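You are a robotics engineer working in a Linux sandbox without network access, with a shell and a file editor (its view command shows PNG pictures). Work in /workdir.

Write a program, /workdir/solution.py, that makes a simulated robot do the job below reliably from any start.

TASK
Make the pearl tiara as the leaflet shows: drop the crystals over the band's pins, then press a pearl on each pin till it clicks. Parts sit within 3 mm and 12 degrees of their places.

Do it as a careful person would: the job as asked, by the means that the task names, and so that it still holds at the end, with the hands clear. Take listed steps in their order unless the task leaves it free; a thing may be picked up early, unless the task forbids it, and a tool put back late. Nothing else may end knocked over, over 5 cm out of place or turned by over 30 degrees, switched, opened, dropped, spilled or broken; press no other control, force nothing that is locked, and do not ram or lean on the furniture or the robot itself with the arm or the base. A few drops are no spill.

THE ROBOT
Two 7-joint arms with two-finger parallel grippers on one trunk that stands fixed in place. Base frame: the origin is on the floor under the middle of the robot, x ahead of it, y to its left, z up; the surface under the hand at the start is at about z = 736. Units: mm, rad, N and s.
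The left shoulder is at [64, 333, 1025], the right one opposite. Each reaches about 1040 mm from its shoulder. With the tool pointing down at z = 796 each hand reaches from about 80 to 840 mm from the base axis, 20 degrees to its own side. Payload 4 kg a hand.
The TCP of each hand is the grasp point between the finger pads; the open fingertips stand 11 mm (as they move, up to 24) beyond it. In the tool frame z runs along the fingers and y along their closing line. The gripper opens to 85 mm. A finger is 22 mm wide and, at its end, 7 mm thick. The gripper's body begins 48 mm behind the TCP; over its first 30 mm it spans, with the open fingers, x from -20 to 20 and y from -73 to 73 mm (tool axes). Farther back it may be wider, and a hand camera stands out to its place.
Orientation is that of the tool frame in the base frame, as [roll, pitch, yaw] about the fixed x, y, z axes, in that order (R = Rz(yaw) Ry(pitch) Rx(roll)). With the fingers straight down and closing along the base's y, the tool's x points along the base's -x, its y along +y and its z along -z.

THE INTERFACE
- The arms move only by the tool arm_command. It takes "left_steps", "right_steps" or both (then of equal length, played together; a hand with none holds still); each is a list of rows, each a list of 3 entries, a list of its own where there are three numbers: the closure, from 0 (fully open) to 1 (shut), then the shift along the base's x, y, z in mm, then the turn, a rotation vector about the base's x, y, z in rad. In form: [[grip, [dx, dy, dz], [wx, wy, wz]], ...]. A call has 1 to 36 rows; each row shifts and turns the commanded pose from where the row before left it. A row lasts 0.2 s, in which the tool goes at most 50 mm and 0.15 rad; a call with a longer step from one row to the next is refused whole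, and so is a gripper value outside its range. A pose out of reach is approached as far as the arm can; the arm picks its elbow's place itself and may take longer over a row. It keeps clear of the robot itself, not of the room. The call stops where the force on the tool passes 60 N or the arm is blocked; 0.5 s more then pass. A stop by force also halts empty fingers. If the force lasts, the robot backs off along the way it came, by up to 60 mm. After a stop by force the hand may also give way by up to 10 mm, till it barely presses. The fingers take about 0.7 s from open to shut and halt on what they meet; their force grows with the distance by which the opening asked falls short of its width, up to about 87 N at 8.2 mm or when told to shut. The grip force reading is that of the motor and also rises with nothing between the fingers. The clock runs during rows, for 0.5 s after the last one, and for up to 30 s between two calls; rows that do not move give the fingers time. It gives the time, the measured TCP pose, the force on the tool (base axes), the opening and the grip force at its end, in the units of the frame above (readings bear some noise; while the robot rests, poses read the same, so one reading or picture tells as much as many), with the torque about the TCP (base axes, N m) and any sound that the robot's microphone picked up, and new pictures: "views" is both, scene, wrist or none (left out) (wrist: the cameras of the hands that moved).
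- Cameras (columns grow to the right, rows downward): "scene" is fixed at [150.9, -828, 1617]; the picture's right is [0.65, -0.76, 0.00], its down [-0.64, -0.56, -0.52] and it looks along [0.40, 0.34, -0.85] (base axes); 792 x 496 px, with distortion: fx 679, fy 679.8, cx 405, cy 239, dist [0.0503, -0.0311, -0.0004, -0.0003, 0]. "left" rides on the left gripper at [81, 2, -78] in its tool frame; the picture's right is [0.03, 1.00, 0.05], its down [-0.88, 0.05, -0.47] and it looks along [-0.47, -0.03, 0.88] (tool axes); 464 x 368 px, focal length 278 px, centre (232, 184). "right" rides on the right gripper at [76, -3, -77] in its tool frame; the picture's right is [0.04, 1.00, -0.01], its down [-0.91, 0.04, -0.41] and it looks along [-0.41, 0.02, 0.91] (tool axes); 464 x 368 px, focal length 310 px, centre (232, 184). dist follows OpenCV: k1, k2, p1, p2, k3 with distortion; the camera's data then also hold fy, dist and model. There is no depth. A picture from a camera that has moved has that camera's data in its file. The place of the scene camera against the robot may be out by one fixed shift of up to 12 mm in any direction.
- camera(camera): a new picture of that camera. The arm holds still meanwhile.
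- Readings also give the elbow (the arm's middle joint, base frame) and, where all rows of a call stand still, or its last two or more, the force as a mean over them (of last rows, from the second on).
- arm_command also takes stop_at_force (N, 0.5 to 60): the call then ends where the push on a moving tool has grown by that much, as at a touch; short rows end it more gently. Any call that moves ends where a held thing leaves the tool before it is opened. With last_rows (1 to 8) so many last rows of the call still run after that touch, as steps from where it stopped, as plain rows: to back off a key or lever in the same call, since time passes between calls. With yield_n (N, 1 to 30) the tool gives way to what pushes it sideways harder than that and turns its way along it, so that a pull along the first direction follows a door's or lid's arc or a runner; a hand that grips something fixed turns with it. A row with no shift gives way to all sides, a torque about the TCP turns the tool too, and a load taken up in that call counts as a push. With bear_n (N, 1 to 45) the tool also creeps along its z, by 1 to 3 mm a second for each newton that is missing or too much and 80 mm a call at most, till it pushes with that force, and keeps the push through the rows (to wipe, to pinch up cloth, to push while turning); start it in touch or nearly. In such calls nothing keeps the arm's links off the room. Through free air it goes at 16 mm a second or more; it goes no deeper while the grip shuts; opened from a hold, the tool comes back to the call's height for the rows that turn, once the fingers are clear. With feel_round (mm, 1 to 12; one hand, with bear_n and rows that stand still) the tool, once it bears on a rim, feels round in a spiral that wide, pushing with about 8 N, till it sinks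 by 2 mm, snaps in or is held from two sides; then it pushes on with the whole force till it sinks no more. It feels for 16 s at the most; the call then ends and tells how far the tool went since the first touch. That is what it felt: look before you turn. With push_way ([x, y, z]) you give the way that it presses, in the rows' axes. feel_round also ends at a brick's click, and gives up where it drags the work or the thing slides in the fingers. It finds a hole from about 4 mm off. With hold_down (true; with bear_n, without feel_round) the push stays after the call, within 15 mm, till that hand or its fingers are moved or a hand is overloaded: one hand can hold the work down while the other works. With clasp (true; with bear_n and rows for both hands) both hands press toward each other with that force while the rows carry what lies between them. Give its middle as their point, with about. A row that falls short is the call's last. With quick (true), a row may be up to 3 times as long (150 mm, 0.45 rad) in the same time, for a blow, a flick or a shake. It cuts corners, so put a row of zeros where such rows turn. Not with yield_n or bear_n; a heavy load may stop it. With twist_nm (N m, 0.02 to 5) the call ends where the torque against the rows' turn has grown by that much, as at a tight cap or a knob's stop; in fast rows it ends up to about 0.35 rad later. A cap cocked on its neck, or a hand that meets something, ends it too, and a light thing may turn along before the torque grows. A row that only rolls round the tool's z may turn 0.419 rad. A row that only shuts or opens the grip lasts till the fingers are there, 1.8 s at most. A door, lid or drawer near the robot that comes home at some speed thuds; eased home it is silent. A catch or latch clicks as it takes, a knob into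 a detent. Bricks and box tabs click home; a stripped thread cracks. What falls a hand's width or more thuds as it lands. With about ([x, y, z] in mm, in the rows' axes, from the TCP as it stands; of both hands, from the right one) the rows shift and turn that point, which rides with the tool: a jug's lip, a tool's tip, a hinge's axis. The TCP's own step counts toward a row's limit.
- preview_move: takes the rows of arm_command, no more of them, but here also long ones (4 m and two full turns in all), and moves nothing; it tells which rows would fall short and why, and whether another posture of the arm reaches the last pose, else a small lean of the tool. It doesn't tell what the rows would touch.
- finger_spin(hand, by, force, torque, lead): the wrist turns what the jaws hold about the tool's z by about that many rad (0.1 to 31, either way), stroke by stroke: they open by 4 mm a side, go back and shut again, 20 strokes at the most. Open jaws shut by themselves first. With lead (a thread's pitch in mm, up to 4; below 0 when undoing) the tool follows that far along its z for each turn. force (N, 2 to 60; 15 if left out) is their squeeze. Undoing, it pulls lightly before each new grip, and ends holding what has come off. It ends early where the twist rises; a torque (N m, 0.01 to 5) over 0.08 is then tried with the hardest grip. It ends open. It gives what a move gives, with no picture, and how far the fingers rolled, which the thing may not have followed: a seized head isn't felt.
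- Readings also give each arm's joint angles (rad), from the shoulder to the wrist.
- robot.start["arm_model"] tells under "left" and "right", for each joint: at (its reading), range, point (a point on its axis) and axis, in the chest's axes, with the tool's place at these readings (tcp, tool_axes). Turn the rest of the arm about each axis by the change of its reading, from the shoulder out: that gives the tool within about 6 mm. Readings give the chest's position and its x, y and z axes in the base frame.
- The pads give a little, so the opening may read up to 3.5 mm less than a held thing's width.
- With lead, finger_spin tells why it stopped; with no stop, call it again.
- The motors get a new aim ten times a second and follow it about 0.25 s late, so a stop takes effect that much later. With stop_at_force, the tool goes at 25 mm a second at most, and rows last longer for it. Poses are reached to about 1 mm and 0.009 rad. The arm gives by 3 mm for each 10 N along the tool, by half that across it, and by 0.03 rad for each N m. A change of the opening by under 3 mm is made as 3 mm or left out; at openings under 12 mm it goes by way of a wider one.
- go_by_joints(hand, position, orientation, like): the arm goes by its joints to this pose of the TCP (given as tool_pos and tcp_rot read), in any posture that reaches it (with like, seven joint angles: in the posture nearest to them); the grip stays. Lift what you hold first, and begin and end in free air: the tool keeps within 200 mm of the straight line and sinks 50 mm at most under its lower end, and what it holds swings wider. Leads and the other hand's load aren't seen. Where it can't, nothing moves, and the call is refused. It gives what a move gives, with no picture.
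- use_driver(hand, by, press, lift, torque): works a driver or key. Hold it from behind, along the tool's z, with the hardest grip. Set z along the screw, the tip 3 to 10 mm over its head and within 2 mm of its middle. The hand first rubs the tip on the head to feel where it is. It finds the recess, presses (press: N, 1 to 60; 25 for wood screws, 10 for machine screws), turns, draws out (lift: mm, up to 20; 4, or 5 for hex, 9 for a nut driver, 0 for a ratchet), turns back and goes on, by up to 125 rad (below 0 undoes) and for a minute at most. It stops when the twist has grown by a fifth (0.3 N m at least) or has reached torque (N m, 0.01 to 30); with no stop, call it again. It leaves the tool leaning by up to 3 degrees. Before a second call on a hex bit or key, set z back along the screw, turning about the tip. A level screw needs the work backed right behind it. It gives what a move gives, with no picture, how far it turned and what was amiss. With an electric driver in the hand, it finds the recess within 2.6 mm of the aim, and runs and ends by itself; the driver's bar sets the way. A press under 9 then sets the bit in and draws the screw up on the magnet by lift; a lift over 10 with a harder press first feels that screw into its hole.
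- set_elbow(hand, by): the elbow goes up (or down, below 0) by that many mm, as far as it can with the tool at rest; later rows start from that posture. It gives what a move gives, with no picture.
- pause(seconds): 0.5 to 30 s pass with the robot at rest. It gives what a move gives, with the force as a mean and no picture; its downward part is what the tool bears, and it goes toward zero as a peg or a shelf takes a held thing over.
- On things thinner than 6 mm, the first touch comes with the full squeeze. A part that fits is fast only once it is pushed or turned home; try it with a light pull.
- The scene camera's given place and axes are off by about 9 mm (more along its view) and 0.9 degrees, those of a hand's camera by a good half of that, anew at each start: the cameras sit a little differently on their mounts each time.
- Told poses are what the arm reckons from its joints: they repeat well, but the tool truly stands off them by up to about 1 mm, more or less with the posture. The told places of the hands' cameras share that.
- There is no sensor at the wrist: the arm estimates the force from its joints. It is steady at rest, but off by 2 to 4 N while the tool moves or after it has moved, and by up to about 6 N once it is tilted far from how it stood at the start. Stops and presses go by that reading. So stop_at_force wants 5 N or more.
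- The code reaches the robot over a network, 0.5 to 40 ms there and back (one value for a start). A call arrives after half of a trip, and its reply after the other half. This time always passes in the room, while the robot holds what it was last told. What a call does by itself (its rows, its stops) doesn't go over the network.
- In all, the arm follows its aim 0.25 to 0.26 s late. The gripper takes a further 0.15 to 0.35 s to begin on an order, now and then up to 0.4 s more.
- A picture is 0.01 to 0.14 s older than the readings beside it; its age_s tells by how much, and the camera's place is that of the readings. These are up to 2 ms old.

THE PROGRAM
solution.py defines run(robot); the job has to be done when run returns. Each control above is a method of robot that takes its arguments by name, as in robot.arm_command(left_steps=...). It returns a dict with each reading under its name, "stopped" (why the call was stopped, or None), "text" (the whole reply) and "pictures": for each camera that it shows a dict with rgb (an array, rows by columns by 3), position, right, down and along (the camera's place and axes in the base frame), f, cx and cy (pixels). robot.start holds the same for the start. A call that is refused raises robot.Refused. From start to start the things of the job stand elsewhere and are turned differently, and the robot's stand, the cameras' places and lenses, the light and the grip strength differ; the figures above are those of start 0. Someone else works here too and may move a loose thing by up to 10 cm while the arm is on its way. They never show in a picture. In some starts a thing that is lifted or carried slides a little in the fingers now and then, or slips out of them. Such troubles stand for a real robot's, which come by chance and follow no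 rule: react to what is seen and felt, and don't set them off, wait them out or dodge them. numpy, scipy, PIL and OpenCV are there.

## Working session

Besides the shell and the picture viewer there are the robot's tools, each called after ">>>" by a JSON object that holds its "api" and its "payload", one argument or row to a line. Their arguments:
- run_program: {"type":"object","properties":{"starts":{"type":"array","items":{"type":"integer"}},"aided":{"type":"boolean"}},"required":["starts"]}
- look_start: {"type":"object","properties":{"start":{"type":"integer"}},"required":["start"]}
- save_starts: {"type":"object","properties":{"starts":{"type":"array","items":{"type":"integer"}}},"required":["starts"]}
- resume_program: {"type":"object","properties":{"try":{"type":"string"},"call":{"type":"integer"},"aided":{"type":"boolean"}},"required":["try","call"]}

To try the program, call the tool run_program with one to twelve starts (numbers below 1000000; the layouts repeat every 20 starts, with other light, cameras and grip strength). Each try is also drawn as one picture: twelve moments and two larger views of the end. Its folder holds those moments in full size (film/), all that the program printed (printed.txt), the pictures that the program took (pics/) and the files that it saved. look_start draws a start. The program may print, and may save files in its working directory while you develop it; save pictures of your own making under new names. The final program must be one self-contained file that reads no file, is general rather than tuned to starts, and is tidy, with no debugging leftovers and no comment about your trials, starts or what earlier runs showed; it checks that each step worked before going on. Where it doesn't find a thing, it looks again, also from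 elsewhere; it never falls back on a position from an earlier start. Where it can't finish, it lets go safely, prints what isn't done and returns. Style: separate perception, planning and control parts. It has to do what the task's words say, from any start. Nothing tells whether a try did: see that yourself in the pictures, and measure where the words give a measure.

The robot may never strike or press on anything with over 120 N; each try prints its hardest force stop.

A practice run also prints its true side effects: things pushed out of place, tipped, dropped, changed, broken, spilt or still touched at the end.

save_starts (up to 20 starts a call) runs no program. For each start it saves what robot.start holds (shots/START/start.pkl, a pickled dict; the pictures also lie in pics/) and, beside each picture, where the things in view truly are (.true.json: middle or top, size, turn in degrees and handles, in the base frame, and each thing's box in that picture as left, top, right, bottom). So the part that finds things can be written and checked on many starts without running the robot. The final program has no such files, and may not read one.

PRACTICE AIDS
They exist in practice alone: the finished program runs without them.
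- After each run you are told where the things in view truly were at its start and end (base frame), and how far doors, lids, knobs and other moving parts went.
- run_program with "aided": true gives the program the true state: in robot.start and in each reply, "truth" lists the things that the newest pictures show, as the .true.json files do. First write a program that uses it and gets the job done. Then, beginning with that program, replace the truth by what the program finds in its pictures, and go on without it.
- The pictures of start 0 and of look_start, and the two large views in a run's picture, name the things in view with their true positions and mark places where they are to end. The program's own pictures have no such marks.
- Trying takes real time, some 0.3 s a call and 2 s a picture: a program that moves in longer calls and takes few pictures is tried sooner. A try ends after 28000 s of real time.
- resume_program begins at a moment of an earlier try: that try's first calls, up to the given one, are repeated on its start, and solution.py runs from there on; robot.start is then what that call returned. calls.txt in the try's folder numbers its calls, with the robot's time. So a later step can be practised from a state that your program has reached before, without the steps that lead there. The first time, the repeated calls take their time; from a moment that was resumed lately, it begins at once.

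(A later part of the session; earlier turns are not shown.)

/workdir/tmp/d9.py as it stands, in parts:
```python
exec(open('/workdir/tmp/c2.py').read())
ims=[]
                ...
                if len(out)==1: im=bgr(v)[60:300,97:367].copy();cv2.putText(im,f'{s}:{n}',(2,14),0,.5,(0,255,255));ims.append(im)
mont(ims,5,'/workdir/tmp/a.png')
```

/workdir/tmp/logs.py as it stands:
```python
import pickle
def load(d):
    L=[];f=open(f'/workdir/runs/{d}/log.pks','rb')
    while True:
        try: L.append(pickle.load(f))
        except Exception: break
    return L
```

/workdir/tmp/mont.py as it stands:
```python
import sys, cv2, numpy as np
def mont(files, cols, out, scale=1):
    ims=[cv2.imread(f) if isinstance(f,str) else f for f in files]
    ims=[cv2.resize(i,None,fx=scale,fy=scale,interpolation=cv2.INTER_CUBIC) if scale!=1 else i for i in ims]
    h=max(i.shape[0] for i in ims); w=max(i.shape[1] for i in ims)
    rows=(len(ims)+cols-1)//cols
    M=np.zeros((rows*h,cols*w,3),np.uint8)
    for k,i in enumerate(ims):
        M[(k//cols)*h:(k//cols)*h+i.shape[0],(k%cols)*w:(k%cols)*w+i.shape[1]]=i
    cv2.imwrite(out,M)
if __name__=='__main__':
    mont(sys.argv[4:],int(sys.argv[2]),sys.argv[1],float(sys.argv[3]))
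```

>>> {"api": "run_program", "payload": {
  "starts": [51000,62001,73011,84013,95014,106015,217016,328017,439019,540012]
}}

```text
start 51000: the program ran to its end; ended at 611 s after 503 calls; force stops 0; side effects: none; picture: runs/019_start51000/film.png
truly, at the start (base frame, mm): green tiara crystal middle [565.0, -375.0, 752.0], turned -177.0 degrees; green tiara crystal middle [572.0, -620.0, 752.0], turned 111.0 degrees; pink tiara crystal middle [511.0, -681.0, 752.0], turned 65.0 degrees; large blue tiara crystal middle [483.0, -666.0, 753.0], turned 92.0 degrees; large blue tiara crystal middle [422.0, -677.0, 753.0], turned 33.0 degrees; green tiara crystal middle [482.0, -635.0, 752.0], turned -10.0 degrees; pink tiara crystal middle [519.0, -353.0, 752.0], turned -46.0 degrees; green tiara crystal middle [476.0, -323.0, 752.0], turned -145.0 degrees; round tiara pearl middle [493.0, -392.0, 753.0], turned -54.0 degrees; round tiara pearl middle [603.0, -414.0, 753.0], turned 174.0 degrees; round tiara pearl middle [622.0, -368.0, 753.0], turned -105.0 degrees; tiara drop pearl middle [478.0, -369.0, 757.0], turned 41.0 degrees; round tiara pearl middle [430.0, -595.0, 753.0], turned -140.0 degrees; round tiara pearl middle [555.0, -668.0, 753.0], turned 152.0 degrees; round tiara pearl middle [540.0, -629.0, 753.0], turned 134.0 degrees; brooch frame middle [565.0, -98.0, 761.0], turned -102.0 degrees
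truly, at the end (base frame, mm): green tiara crystal middle [466.0, -530.0, 763.0], turned -114.0 degrees; green tiara crystal middle [475.0, -478.0, 763.0], turned 124.0 degrees; pink tiara crystal middle [476.0, -478.0, 773.0], turned 77.0 degrees; large blue tiara crystal middle [465.0, -503.0, 777.0], turned 160.0 degrees; large blue tiara crystal middle [465.0, -503.0, 764.0], turned 69.0 degrees; green tiara crystal middle [494.0, -459.0, 763.0], turned -37.0 degrees; pink tiara crystal middle [466.0, -530.0, 773.0], turned 16.0 degrees; green tiara crystal middle [478.0, -554.0, 763.0], turned -60.0 degrees; round tiara pearl middle [466.0, -530.0, 784.0], turned 8.0 degrees; round tiara pearl middle [499.0, -571.0, 765.0], turned 109.0 degrees; round tiara pearl middle [520.0, -450.0, 765.0], turned -140.0 degrees; tiara drop pearl middle [465.0, -503.0, 794.0], turned 29.0 degrees; round tiara pearl middle [475.0, -478.0, 784.0], turned -127.0 degrees; round tiara pearl middle [495.0, -459.0, 774.0], turned 141.0 degrees; round tiara pearl middle [478.0, -554.0, 774.0], turned -140.0 degrees; tiara band middle [506.0, -510.0, 768.0], turned -100.0 degrees
The tiara is finished: every bead was seen or felt on its pin and every pearl clicked.

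start 62001: the program ran to its end; ended at 606 s after 472 calls; force stops 0; side effects: none; picture: runs/019_start62001/film.png
truly, at the start (base frame, mm): green tiara crystal middle [559.0, -336.0, 752.0], turned -30.0 degrees; green tiara crystal middle [699.0, -293.0, 752.0], turned -108.0 degrees; pink tiara crystal middle [734.0, -574.0, 752.0], turned 23.0 degrees; large blue tiara crystal middle [665.0, -606.0, 753.0], turned -44.0 degrees; large blue tiara crystal middle [634.0, -362.0, 753.0], turned 172.0 degrees; green tiara crystal middle [623.0, -648.0, 752.0], turned 14.0 degrees; pink tiara crystal middle [727.0, -339.0, 752.0], turned -169.0 degrees; green tiara crystal middle [730.0, -623.0, 752.0], turned 138.0 degrees; round tiara pearl middle [671.0, -365.0, 753.0], turned 60.0 degrees; round tiara pearl middle [637.0, -303.0, 753.0], turned -96.0 degrees; round tiara pearl middle [606.0, -623.0, 753.0], turned 17.0 degrees; tiara drop pearl middle [595.0, -354.0, 757.0], turned 54.0 degrees; round tiara pearl middle [695.0, -581.0, 753.0], turned 141.0 degrees; round tiara pearl middle [652.0, -641.0, 753.0], turned 31.0 degrees; round tiara pearl middle [772.0, -624.0, 753.0], turned 37.0 degrees; green leaf stone middle [512.0, -104.0, 752.0], turned -50.0 degrees
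truly, at the end (base frame, mm): green tiara crystal middle [618.0, -512.0, 763.0], turned 46.0 degrees; green tiara crystal middle [637.0, -531.0, 763.0], turned -169.0 degrees; pink tiara crystal middle [617.0, -512.0, 773.0], turned 105.0 degrees; large blue tiara crystal middle [607.0, -487.0, 765.0], turned 14.0 degrees; large blue tiara crystal middle [607.0, -487.0, 777.0], turned -133.0 degrees; green tiara crystal middle [609.0, -459.0, 763.0], turned 111.0 degrees; pink tiara crystal middle [609.0, -459.0, 773.0], turned -139.0 degrees; green tiara crystal middle [620.0, -434.0, 763.0], turned 178.0 degrees; round tiara pearl middle [642.0, -417.0, 765.0], turned 45.0 degrees; round tiara pearl middle [620.0, -434.0, 775.0], turned -87.0 degrees; round tiara pearl middle [618.0, -513.0, 785.0], turned 98.0 degrees; tiara drop pearl middle [607.0, -487.0, 795.0], turned 111.0 degrees; round tiara pearl middle [638.0, -532.0, 775.0], turned 76.0 degrees; round tiara pearl middle [608.0, -459.0, 785.0], turned 64.0 degrees; round tiara pearl middle [664.0, -541.0, 765.0], turned 31.0 degrees; tiara band middle [649.0, -480.0, 768.0], turned -80.0 degrees
Pin -3: the round pearl was not at its place.
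The tiara is finished: every bead was seen or felt on its pin and every pearl clicked.

start 73011: the program ran to its end; ended at 616 s after 488 calls; force stops 0; side effects: none; picture: runs/019_start73011/film.png
truly, at the start (base frame, mm): green tiara crystal middle [715.0, -510.0, 763.0], turned 89.0 degrees; green tiara crystal middle [734.0, -220.0, 763.0], turned -147.0 degrees; pink tiara crystal middle [643.0, -268.0, 763.0], turned 43.0 degrees; large blue tiara crystal middle [649.0, -231.0, 764.0], turned 87.0 degrees; large blue tiara crystal middle [601.0, -536.0, 764.0], turned 51.0 degrees; green tiara crystal middle [765.0, -500.0, 763.0], turned 87.0 degrees; pink tiara crystal middle [639.0, -516.0, 763.0], turned 27.0 degrees; green tiara crystal middle [582.0, -256.0, 763.0], turned -139.0 degrees; round tiara pearl middle [696.0, -280.0, 764.0], turned -93.0 degrees; round tiara pearl middle [648.0, -591.0, 764.0], turned -169.0 degrees; round tiara pearl middle [713.0, -260.0, 764.0], turned -12.0 degrees; tiara drop pearl middle [580.0, -291.0, 768.0], turned -161.0 degrees; round tiara pearl middle [616.0, -579.0, 764.0], turned -159.0 degrees; round tiara pearl middle [749.0, -585.0, 764.0], turned 34.0 degrees; round tiara pearl middle [697.0, -575.0, 764.0], turned -120.0 degrees; blue petal stone middle [465.0, -71.0, 763.0], turned -108.0 degrees
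truly, at the end (base frame, mm): green tiara crystal middle [617.0, -446.0, 774.0], turned 165.0 degrees; green tiara crystal middle [626.0, -368.0, 774.0], turned -143.0 degrees; pink tiara crystal middle [612.0, -391.0, 784.0], turned 72.0 degrees; large blue tiara crystal middle [609.0, -419.0, 789.0], turned 139.0 degrees; large blue tiara crystal middle [609.0, -419.0, 776.0], turned 105.0 degrees; green tiara crystal middle [612.0, -391.0, 774.0], turned 122.0 degrees; pink tiara crystal middle [618.0, -446.0, 784.0], turned 105.0 degrees; green tiara crystal middle [635.0, -466.0, 774.0], turned -40.0 degrees; round tiara pearl middle [612.0, -392.0, 796.0], turned -64.0 degrees; round tiara pearl middle [661.0, -478.0, 776.0], turned 134.0 degrees; round tiara pearl middle [617.0, -446.0, 796.0], turned 64.0 degrees; tiara drop pearl middle [609.0, -419.0, 806.0], turned -109.0 degrees; round tiara pearl middle [626.0, -368.0, 786.0], turned -140.0 degrees; round tiara pearl middle [649.0, -352.0, 776.0], turned 25.0 degrees; round tiara pearl middle [636.0, -466.0, 786.0], turned -20.0 degrees; tiara band middle [652.0, -415.0, 779.0], turned -85.0 degrees
The tiara is finished: every bead was seen or felt on its pin and every pearl clicked.

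start 84013: the program ran to its end; ended at 586 s after 475 calls; force stops 0; side effects: none; picture: runs/019_start84013/film.png
truly, at the start (base frame, mm): green tiara crystal middle [542.0, -302.0, 764.0], turned 174.0 degrees; green tiara crystal middle [795.0, -524.0, 764.0], turned 132.0 degrees; pink tiara crystal middle [682.0, -543.0, 764.0], turned 62.0 degrees; large blue tiara crystal middle [740.0, -484.0, 765.0], turned -52.0 degrees; large blue tiara crystal middle [656.0, -287.0, 765.0], turned -132.0 degrees; green tiara crystal middle [683.0, -289.0, 764.0], turned -3.0 degrees; pink tiara crystal middle [704.0, -529.0, 764.0], turned -7.0 degrees; green tiara crystal middle [667.0, -580.0, 764.0], turned -138.0 degrees; round tiara pearl middle [757.0, -537.0, 765.0], turned -162.0 degrees; round tiara pearl middle [578.0, -278.0, 765.0], turned -33.0 degrees; round tiara pearl middle [729.0, -580.0, 765.0], turned -25.0 degrees; tiara drop pearl middle [589.0, -344.0, 769.0], turned 85.0 degrees; round tiara pearl middle [802.0, -475.0, 765.0], turned 122.0 degrees; round tiara pearl middle [621.0, -301.0, 765.0], turned 139.0 degrees; round tiara pearl middle [664.0, -254.0, 765.0], turned -99.0 degrees; brooch frame middle [590.0, 30.0, 774.0], turned -33.0 degrees
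truly, at the end (base frame, mm): green tiara crystal middle [644.0, -459.0, 775.0], turned -92.0 degrees; green tiara crystal middle [629.0, -387.0, 775.0], turned -169.0 degrees; pink tiara crystal middle [623.0, -413.0, 784.0], turned 109.0 degrees; large blue tiara crystal middle [629.0, -438.0, 789.0], turned -34.0 degrees; large blue tiara crystal middle [629.0, -438.0, 776.0], turned -46.0 degrees; green tiara crystal middle [624.0, -412.0, 775.0], turned 45.0 degrees; pink tiara crystal middle [645.0, -460.0, 784.0], turned 88.0 degrees; green tiara crystal middle [667.0, -473.0, 775.0], turned 162.0 degrees; round tiara pearl middle [694.0, -475.0, 777.0], turned 177.0 degrees; round tiara pearl middle [668.0, -472.0, 786.0], turned -94.0 degrees; round tiara pearl middle [623.0, -412.0, 795.0], turned 23.0 degrees; tiara drop pearl middle [629.0, -438.0, 805.0], turned 157.0 degrees; round tiara pearl middle [643.0, -365.0, 777.0], turned 146.0 degrees; round tiara pearl middle [645.0, -459.0, 795.0], turned -125.0 degrees; round tiara pearl middle [628.0, -387.0, 786.0], turned -75.0 degrees; tiara band middle [666.0, -421.0, 780.0], turned -65.0 degrees
The tiara is finished: every bead was seen or felt on its pin and every pearl clicked.

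start 95014: the program ran to its end; ended at 642 s after 493 calls; force stops 0; side effects: none; picture: runs/019_start95014/film.png
truly, at the start (base frame, mm): green tiara crystal middle [525.0, -686.0, 755.0], turned 91.0 degrees; green tiara crystal middle [649.0, -365.0, 755.0], turned -69.0 degrees; pink tiara crystal middle [626.0, -672.0, 755.0], turned 102.0 degrees; large blue tiara crystal middle [651.0, -322.0, 756.0], turned -159.0 degrees; large blue tiara crystal middle [546.0, -390.0, 756.0], turned 131.0 degrees; green tiara crystal middle [591.0, -609.0, 755.0], turned -65.0 degrees; pink tiara crystal middle [531.0, -321.0, 755.0], turned -83.0 degrees; green tiara crystal middle [581.0, -669.0, 755.0], turned 5.0 degrees; round tiara pearl middle [582.0, -364.0, 756.0], turned 35.0 degrees; round tiara pearl middle [482.0, -657.0, 756.0], turned 67.0 degrees; round tiara pearl middle [497.0, -352.0, 756.0], turned 86.0 degrees; tiara drop pearl middle [474.0, -368.0, 761.0], turned -178.0 degrees; round tiara pearl middle [483.0, -605.0, 756.0], turned -93.0 degrees; round tiara pearl middle [647.0, -614.0, 756.0], turned -16.0 degrees; round tiara pearl middle [533.0, -594.0, 756.0], turned -134.0 degrees; green leaf stone middle [521.0, 49.0, 755.0], turned -94.0 degrees
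truly, at the end (base frame, mm): green tiara crystal middle [498.0, -528.0, 767.0], turned 160.0 degrees; green tiara crystal middle [519.0, -452.0, 767.0], turned -52.0 degrees; pink tiara crystal middle [498.0, -528.0, 776.0], turned 168.0 degrees; large blue tiara crystal middle [494.0, -501.0, 781.0], turned -117.0 degrees; large blue tiara crystal middle [494.0, -501.0, 768.0], turned 174.0 degrees; green tiara crystal middle [513.0, -552.0, 767.0], turned 31.0 degrees; pink tiara crystal middle [501.0, -474.0, 776.0], turned -64.0 degrees; green tiara crystal middle [501.0, -474.0, 767.0], turned 27.0 degrees; round tiara pearl middle [519.0, -453.0, 778.0], turned 31.0 degrees; round tiara pearl middle [513.0, -552.0, 778.0], turned 158.0 degrees; round tiara pearl middle [498.0, -528.0, 788.0], turned 154.0 degrees; tiara drop pearl middle [494.0, -501.0, 798.0], turned -134.0 degrees; round tiara pearl middle [501.0, -474.0, 788.0], turned -73.0 degrees; round tiara pearl middle [544.0, -440.0, 768.0], turned -44.0 degrees; round tiara pearl middle [537.0, -567.0, 768.0], turned 142.0 degrees; tiara band middle [537.0, -503.0, 772.0], turned -93.0 degrees
The tiara is finished: every bead was seen or felt on its pin and every pearl clicked.

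start 106015: the program ran to its end; ended at 593 s after 474 calls; force stops 0; side effects: none; picture: runs/019_start106015/film.png
truly, at the start (base frame, mm): green tiara crystal middle [660.0, -237.0, 760.0], turned 172.0 degrees; green tiara crystal middle [684.0, -293.0, 760.0], turned -40.0 degrees; pink tiara crystal middle [721.0, -300.0, 760.0], turned 8.0 degrees; large blue tiara crystal middle [759.0, -240.0, 761.0], turned 19.0 degrees; large blue tiara crystal middle [775.0, -305.0, 761.0], turned 129.0 degrees; green tiara crystal middle [823.0, -523.0, 759.0], turned 103.0 degrees; pink tiara crystal middle [765.0, -549.0, 760.0], turned -87.0 degrees; green tiara crystal middle [718.0, -537.0, 760.0], turned 111.0 degrees; round tiara pearl middle [807.0, -554.0, 761.0], turned -100.0 degrees; round tiara pearl middle [697.0, -567.0, 761.0], turned 10.0 degrees; round tiara pearl middle [695.0, -526.0, 761.0], turned -158.0 degrees; tiara drop pearl middle [651.0, -317.0, 765.0], turned 43.0 degrees; round tiara pearl middle [756.0, -519.0, 761.0], turned -177.0 degrees; round tiara pearl middle [727.0, -579.0, 761.0], turned 37.0 degrees; round tiara pearl middle [689.0, -242.0, 761.0], turned -110.0 degrees; green leaf stone middle [529.0, 108.0, 761.0], turned -65.0 degrees
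truly, at the end (base frame, mm): green tiara crystal middle [680.0, -438.0, 771.0], turned -98.0 degrees; green tiara crystal middle [697.0, -458.0, 771.0], turned 62.0 degrees; pink tiara crystal middle [680.0, -439.0, 780.0], turned 83.0 degrees; large blue tiara crystal middle [672.0, -413.0, 772.0], turned 48.0 degrees; large blue tiara crystal middle [672.0, -414.0, 784.0], turned -176.0 degrees; green tiara crystal middle [689.0, -365.0, 771.0], turned 138.0 degrees; pink tiara crystal middle [676.0, -388.0, 780.0], turned -139.0 degrees; green tiara crystal middle [676.0, -387.0, 771.0], turned 176.0 degrees; round tiara pearl middle [711.0, -350.0, 772.0], turned -70.0 degrees; round tiara pearl middle [697.0, -458.0, 781.0], turned 135.0 degrees; round tiara pearl middle [680.0, -438.0, 791.0], turned -82.0 degrees; tiara drop pearl middle [673.0, -413.0, 800.0], turned 95.0 degrees; round tiara pearl middle [721.0, -469.0, 772.0], turned 127.0 degrees; round tiara pearl middle [689.0, -365.0, 781.0], turned 40.0 degrees; round tiara pearl middle [676.0, -387.0, 791.0], turned -83.0 degrees; tiara band middle [713.0, -410.0, 775.0], turned -85.0 degrees
The tiara is finished: every bead was seen or felt on its pin and every pearl clicked.

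start 217016: the program ran to its end; ended at 553 s after 437 calls; force stops 0; side effects: none; picture: runs/019_start217016/film.png
truly, at the start (base frame, mm): green tiara crystal middle [572.0, -596.0, 750.0], turned -55.0 degrees; green tiara crystal middle [621.0, -295.0, 750.0], turned -96.0 degrees; pink tiara crystal middle [593.0, -266.0, 750.0], turned 25.0 degrees; large blue tiara crystal middle [663.0, -574.0, 752.0], turned -32.0 degrees; large blue tiara crystal middle [630.0, -549.0, 752.0], turned -77.0 degrees; green tiara crystal middle [709.0, -578.0, 750.0], turned -37.0 degrees; pink tiara crystal middle [736.0, -339.0, 750.0], turned -26.0 degrees; green tiara crystal middle [689.0, -615.0, 750.0], turned 78.0 degrees; round tiara pearl middle [718.0, -295.0, 752.0], turned 42.0 degrees; round tiara pearl middle [657.0, -544.0, 752.0], turned -138.0 degrees; round tiara pearl middle [643.0, -270.0, 752.0], turned 3.0 degrees; tiara drop pearl middle [589.0, -305.0, 756.0], turned -179.0 degrees; round tiara pearl middle [615.0, -578.0, 752.0], turned 36.0 degrees; round tiara pearl middle [752.0, -283.0, 752.0], turned 1.0 degrees; round tiara pearl middle [573.0, -560.0, 752.0], turned -15.0 degrees; blue petal stone middle [434.0, -77.0, 751.0], turned -111.0 degrees
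truly, at the end (base frame, mm): green tiara crystal middle [613.0, -473.0, 762.0], turned 32.0 degrees; green tiara crystal middle [624.0, -377.0, 762.0], turned -104.0 degrees; pink tiara crystal middle [600.0, -450.0, 772.0], turned 90.0 degrees; large blue tiara crystal middle [597.0, -423.0, 776.0], turned -17.0 degrees; large blue tiara crystal middle [597.0, -422.0, 763.0], turned -37.0 degrees; pink tiara crystal middle [605.0, -396.0, 772.0], turned -9.0 degrees; round tiara pearl middle [624.0, -376.0, 773.0], turned 35.0 degrees; round tiara pearl middle [635.0, -489.0, 764.0], turned 157.0 degrees; round tiara pearl middle [613.0, -473.0, 773.0], turned 91.0 degrees; tiara drop pearl middle [597.0, -422.0, 793.0], turned -138.0 degrees; round tiara pearl middle [600.0, -449.0, 783.0], turned 100.0 degrees; round tiara pearl middle [649.0, -366.0, 764.0], turned -30.0 degrees; round tiara pearl middle [606.0, -397.0, 783.0], turned 2.0 degrees; tiara band middle [639.0, -427.0, 767.0], turned -96.0 degrees; blue project board middle [662.0, -429.0, 744.0], turned -96.0 degrees; blue petal stone middle [510.0, -144.0, 751.0], turned 23.0 degrees
The tiara is finished: every bead was seen or felt on its pin and every pearl clicked.

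start 328017: the program ran to its end; ended at 574 s after 454 calls; force stops 0; side effects: none; picture: runs/019_start328017/film.png
truly, at the start (base frame, mm): green tiara crystal middle [711.0, -274.0, 761.0], turned 90.0 degrees; green tiara crystal middle [662.0, -249.0, 761.0], turned 51.0 degrees; pink tiara crystal middle [743.0, -596.0, 761.0], turned -89.0 degrees; large blue tiara crystal middle [679.0, -593.0, 762.0], turned -160.0 degrees; large blue tiara crystal middle [643.0, -576.0, 762.0], turned 1.0 degrees; green tiara crystal middle [682.0, -550.0, 761.0], turned -128.0 degrees; pink tiara crystal middle [747.0, -523.0, 761.0], turned -50.0 degrees; green tiara crystal middle [649.0, -538.0, 761.0], turned -20.0 degrees; round tiara pearl middle [799.0, -517.0, 762.0], turned 158.0 degrees; round tiara pearl middle [628.0, -294.0, 762.0], turned -62.0 degrees; round tiara pearl middle [601.0, -253.0, 762.0], turned -57.0 degrees; tiara drop pearl middle [612.0, -334.0, 766.0], turned -160.0 degrees; round tiara pearl middle [784.0, -571.0, 762.0], turned 162.0 degrees; round tiara pearl middle [716.0, -245.0, 762.0], turned -90.0 degrees; round tiara pearl middle [739.0, -269.0, 762.0], turned 60.0 degrees; green leaf stone middle [522.0, 112.0, 761.0], turned -75.0 degrees
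truly, at the end (base frame, mm): green tiara crystal middle [663.0, -476.0, 772.0], turned 28.0 degrees; green tiara crystal middle [644.0, -456.0, 772.0], turned 132.0 degrees; pink tiara crystal middle [635.0, -403.0, 782.0], turned -11.0 degrees; large blue tiara crystal middle [633.0, -431.0, 786.0], turned -105.0 degrees; large blue tiara crystal middle [634.0, -431.0, 774.0], turned 65.0 degrees; green tiara crystal middle [635.0, -404.0, 772.0], turned -86.0 degrees; pink tiara crystal middle [643.0, -456.0, 782.0], turned 29.0 degrees; green tiara crystal middle [648.0, -378.0, 772.0], turned -12.0 degrees; round tiara pearl middle [689.0, -486.0, 774.0], turned 140.0 degrees; round tiara pearl middle [635.0, -403.0, 794.0], turned -29.0 degrees; round tiara pearl middle [643.0, -457.0, 794.0], turned 23.0 degrees; tiara drop pearl middle [634.0, -431.0, 804.0], turned -104.0 degrees; round tiara pearl middle [669.0, -361.0, 774.0], turned -175.0 degrees; round tiara pearl middle [663.0, -476.0, 784.0], turned 160.0 degrees; round tiara pearl middle [648.0, -379.0, 784.0], turned 68.0 degrees; tiara band middle [676.0, -424.0, 777.0], turned -81.0 degrees
The tiara is finished: every bead was seen or felt on its pin and every pearl clicked.

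start 439019: the program ran to its end; ended at 527 s after 418 calls; force stops 0; side effects: none; picture: runs/019_start439019/film.png
truly, at the start (base frame, mm): green tiara crystal middle [467.0, -595.0, 759.0], turned 10.0 degrees; green tiara crystal middle [622.0, -367.0, 759.0], turned 138.0 degrees; pink tiara crystal middle [533.0, -632.0, 759.0], turned 32.0 degrees; large blue tiara crystal middle [620.0, -611.0, 760.0], turned 29.0 degrees; large blue tiara crystal middle [536.0, -381.0, 760.0], turned -110.0 degrees; green tiara crystal middle [611.0, -670.0, 759.0], turned -56.0 degrees; pink tiara crystal middle [475.0, -315.0, 759.0], turned 58.0 degrees; green tiara crystal middle [521.0, -663.0, 759.0], turned 22.0 degrees; round tiara pearl middle [527.0, -356.0, 760.0], turned -151.0 degrees; round tiara pearl middle [513.0, -599.0, 760.0], turned -58.0 degrees; round tiara pearl middle [560.0, -652.0, 760.0], turned 133.0 degrees; tiara drop pearl middle [467.0, -379.0, 764.0], turned 152.0 degrees; round tiara pearl middle [592.0, -371.0, 760.0], turned -106.0 degrees; round tiara pearl middle [603.0, -405.0, 760.0], turned 13.0 degrees; round tiara pearl middle [463.0, -666.0, 760.0], turned 44.0 degrees; green leaf stone middle [400.0, -27.0, 760.0], turned -50.0 degrees
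truly, at the end (base frame, mm): green tiara crystal middle [483.0, -530.0, 770.0], turned -155.0 degrees; pink tiara crystal middle [486.0, -477.0, 780.0], turned 91.0 degrees; large blue tiara crystal middle [479.0, -503.0, 772.0], turned 73.0 degrees; large blue tiara crystal middle [478.0, -504.0, 784.0], turned -106.0 degrees; green tiara crystal middle [497.0, -554.0, 770.0], turned 33.0 degrees; pink tiara crystal middle [482.0, -531.0, 780.0], turned 122.0 degrees; green tiara crystal middle [505.0, -457.0, 770.0], turned 18.0 degrees; round tiara pearl middle [497.0, -554.0, 782.0], turned -60.0 degrees; round tiara pearl middle [487.0, -478.0, 791.0], turned -39.0 degrees; round tiara pearl middle [504.0, -457.0, 782.0], turned 128.0 degrees; tiara drop pearl middle [479.0, -504.0, 801.0], turned -166.0 degrees; round tiara pearl middle [519.0, -569.0, 772.0], turned 179.0 degrees; round tiara pearl middle [529.0, -445.0, 772.0], turned -16.0 degrees; round tiara pearl middle [482.0, -531.0, 791.0], turned 110.0 degrees; tiara band middle [521.0, -507.0, 775.0], turned -94.0 degrees; blue project board middle [544.0, -509.0, 752.0], turned -95.0 degrees
The tiara is finished: every bead was seen or felt on its pin and every pearl clicked.

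start 540012: the program ran to its end; ended at 571 s after 455 calls; force stops 0; side effects: none; picture: runs/019_start540012/film.png
truly, at the start (base frame, mm): green tiara crystal middle [454.0, -630.0, 765.0], turned -6.0 degrees; green tiara crystal middle [611.0, -642.0, 765.0], turned 138.0 degrees; pink tiara crystal middle [647.0, -322.0, 765.0], turned 159.0 degrees; large blue tiara crystal middle [527.0, -347.0, 766.0], turned 37.0 degrees; large blue tiara crystal middle [657.0, -368.0, 766.0], turned -77.0 degrees; green tiara crystal middle [581.0, -304.0, 765.0], turned -67.0 degrees; pink tiara crystal middle [541.0, -658.0, 765.0], turned -79.0 degrees; green tiara crystal middle [627.0, -358.0, 765.0], turned 128.0 degrees; round tiara pearl middle [502.0, -610.0, 766.0], turned -109.0 degrees; round tiara pearl middle [469.0, -581.0, 766.0], turned 0.0 degrees; round tiara pearl middle [535.0, -318.0, 766.0], turned -48.0 degrees; tiara drop pearl middle [602.0, -666.0, 770.0], turned 125.0 degrees; round tiara pearl middle [555.0, -607.0, 766.0], turned 126.0 degrees; round tiara pearl middle [567.0, -371.0, 766.0], turned -55.0 degrees; round tiara pearl middle [505.0, -643.0, 766.0], turned -59.0 degrees; tiara band middle [543.0, -487.0, 781.0], turned -99.0 degrees
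truly, at the end (base frame, mm): green tiara crystal middle [516.0, -532.0, 776.0], turned 77.0 degrees; pink tiara crystal middle [504.0, -509.0, 786.0], turned -136.0 degrees; large blue tiara crystal middle [502.0, -481.0, 778.0], turned 72.0 degrees; large blue tiara crystal middle [502.0, -481.0, 790.0], turned -40.0 degrees; green tiara crystal middle [505.0, -508.0, 776.0], turned 19.0 degrees; pink tiara crystal middle [512.0, -456.0, 786.0], turned -71.0 degrees; green tiara crystal middle [531.0, -437.0, 776.0], turned 142.0 degrees; round tiara pearl middle [538.0, -550.0, 778.0], turned -179.0 degrees; round tiara pearl middle [512.0, -456.0, 797.0], turned 14.0 degrees; round tiara pearl middle [504.0, -509.0, 797.0], turned 15.0 degrees; tiara drop pearl middle [503.0, -482.0, 807.0], turned 162.0 degrees; round tiara pearl middle [531.0, -437.0, 787.0], turned 115.0 degrees; round tiara pearl middle [517.0, -533.0, 787.0], turned 30.0 degrees; round tiara pearl middle [556.0, -427.0, 778.0], turned -93.0 degrees; tiara band middle [544.0, -488.0, 781.0], turned -99.0 degrees; blue project board middle [567.0, -491.0, 758.0], turned -99.0 degrees
The tiara is finished: every bead was seen or felt on its pin and every pearl clicked.
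```

```bash
cd /workdir && cmp final/tiara.py solution.py && python - <<'EOF'
exec(open('/workdir/tmp/c2.py').read())
ims=[]
for s in ('217016','439019','540012'):
    F=sorted(glob.glob(f'/workdir/runs/019_start{s}/pics/*_right.png'))
    im=cv2.resize(cv2.imread(F[-2])[130:330,130:350],None,fx=2,fy=2,interpolation=cv2.INTER_CUBIC);cv2.putText(im,s,(2,14),0,.5,(0,255,255));ims.append(im)
mont(ims,3,'/workdir/tmp/a.png')
EOF
```

```text
(no output)
```

View /workdir/tmp/a.png

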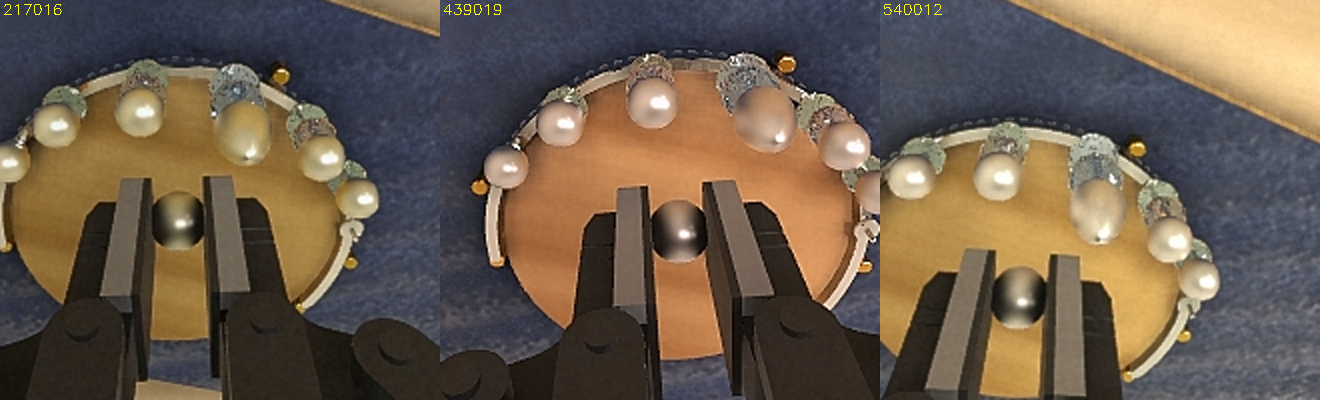

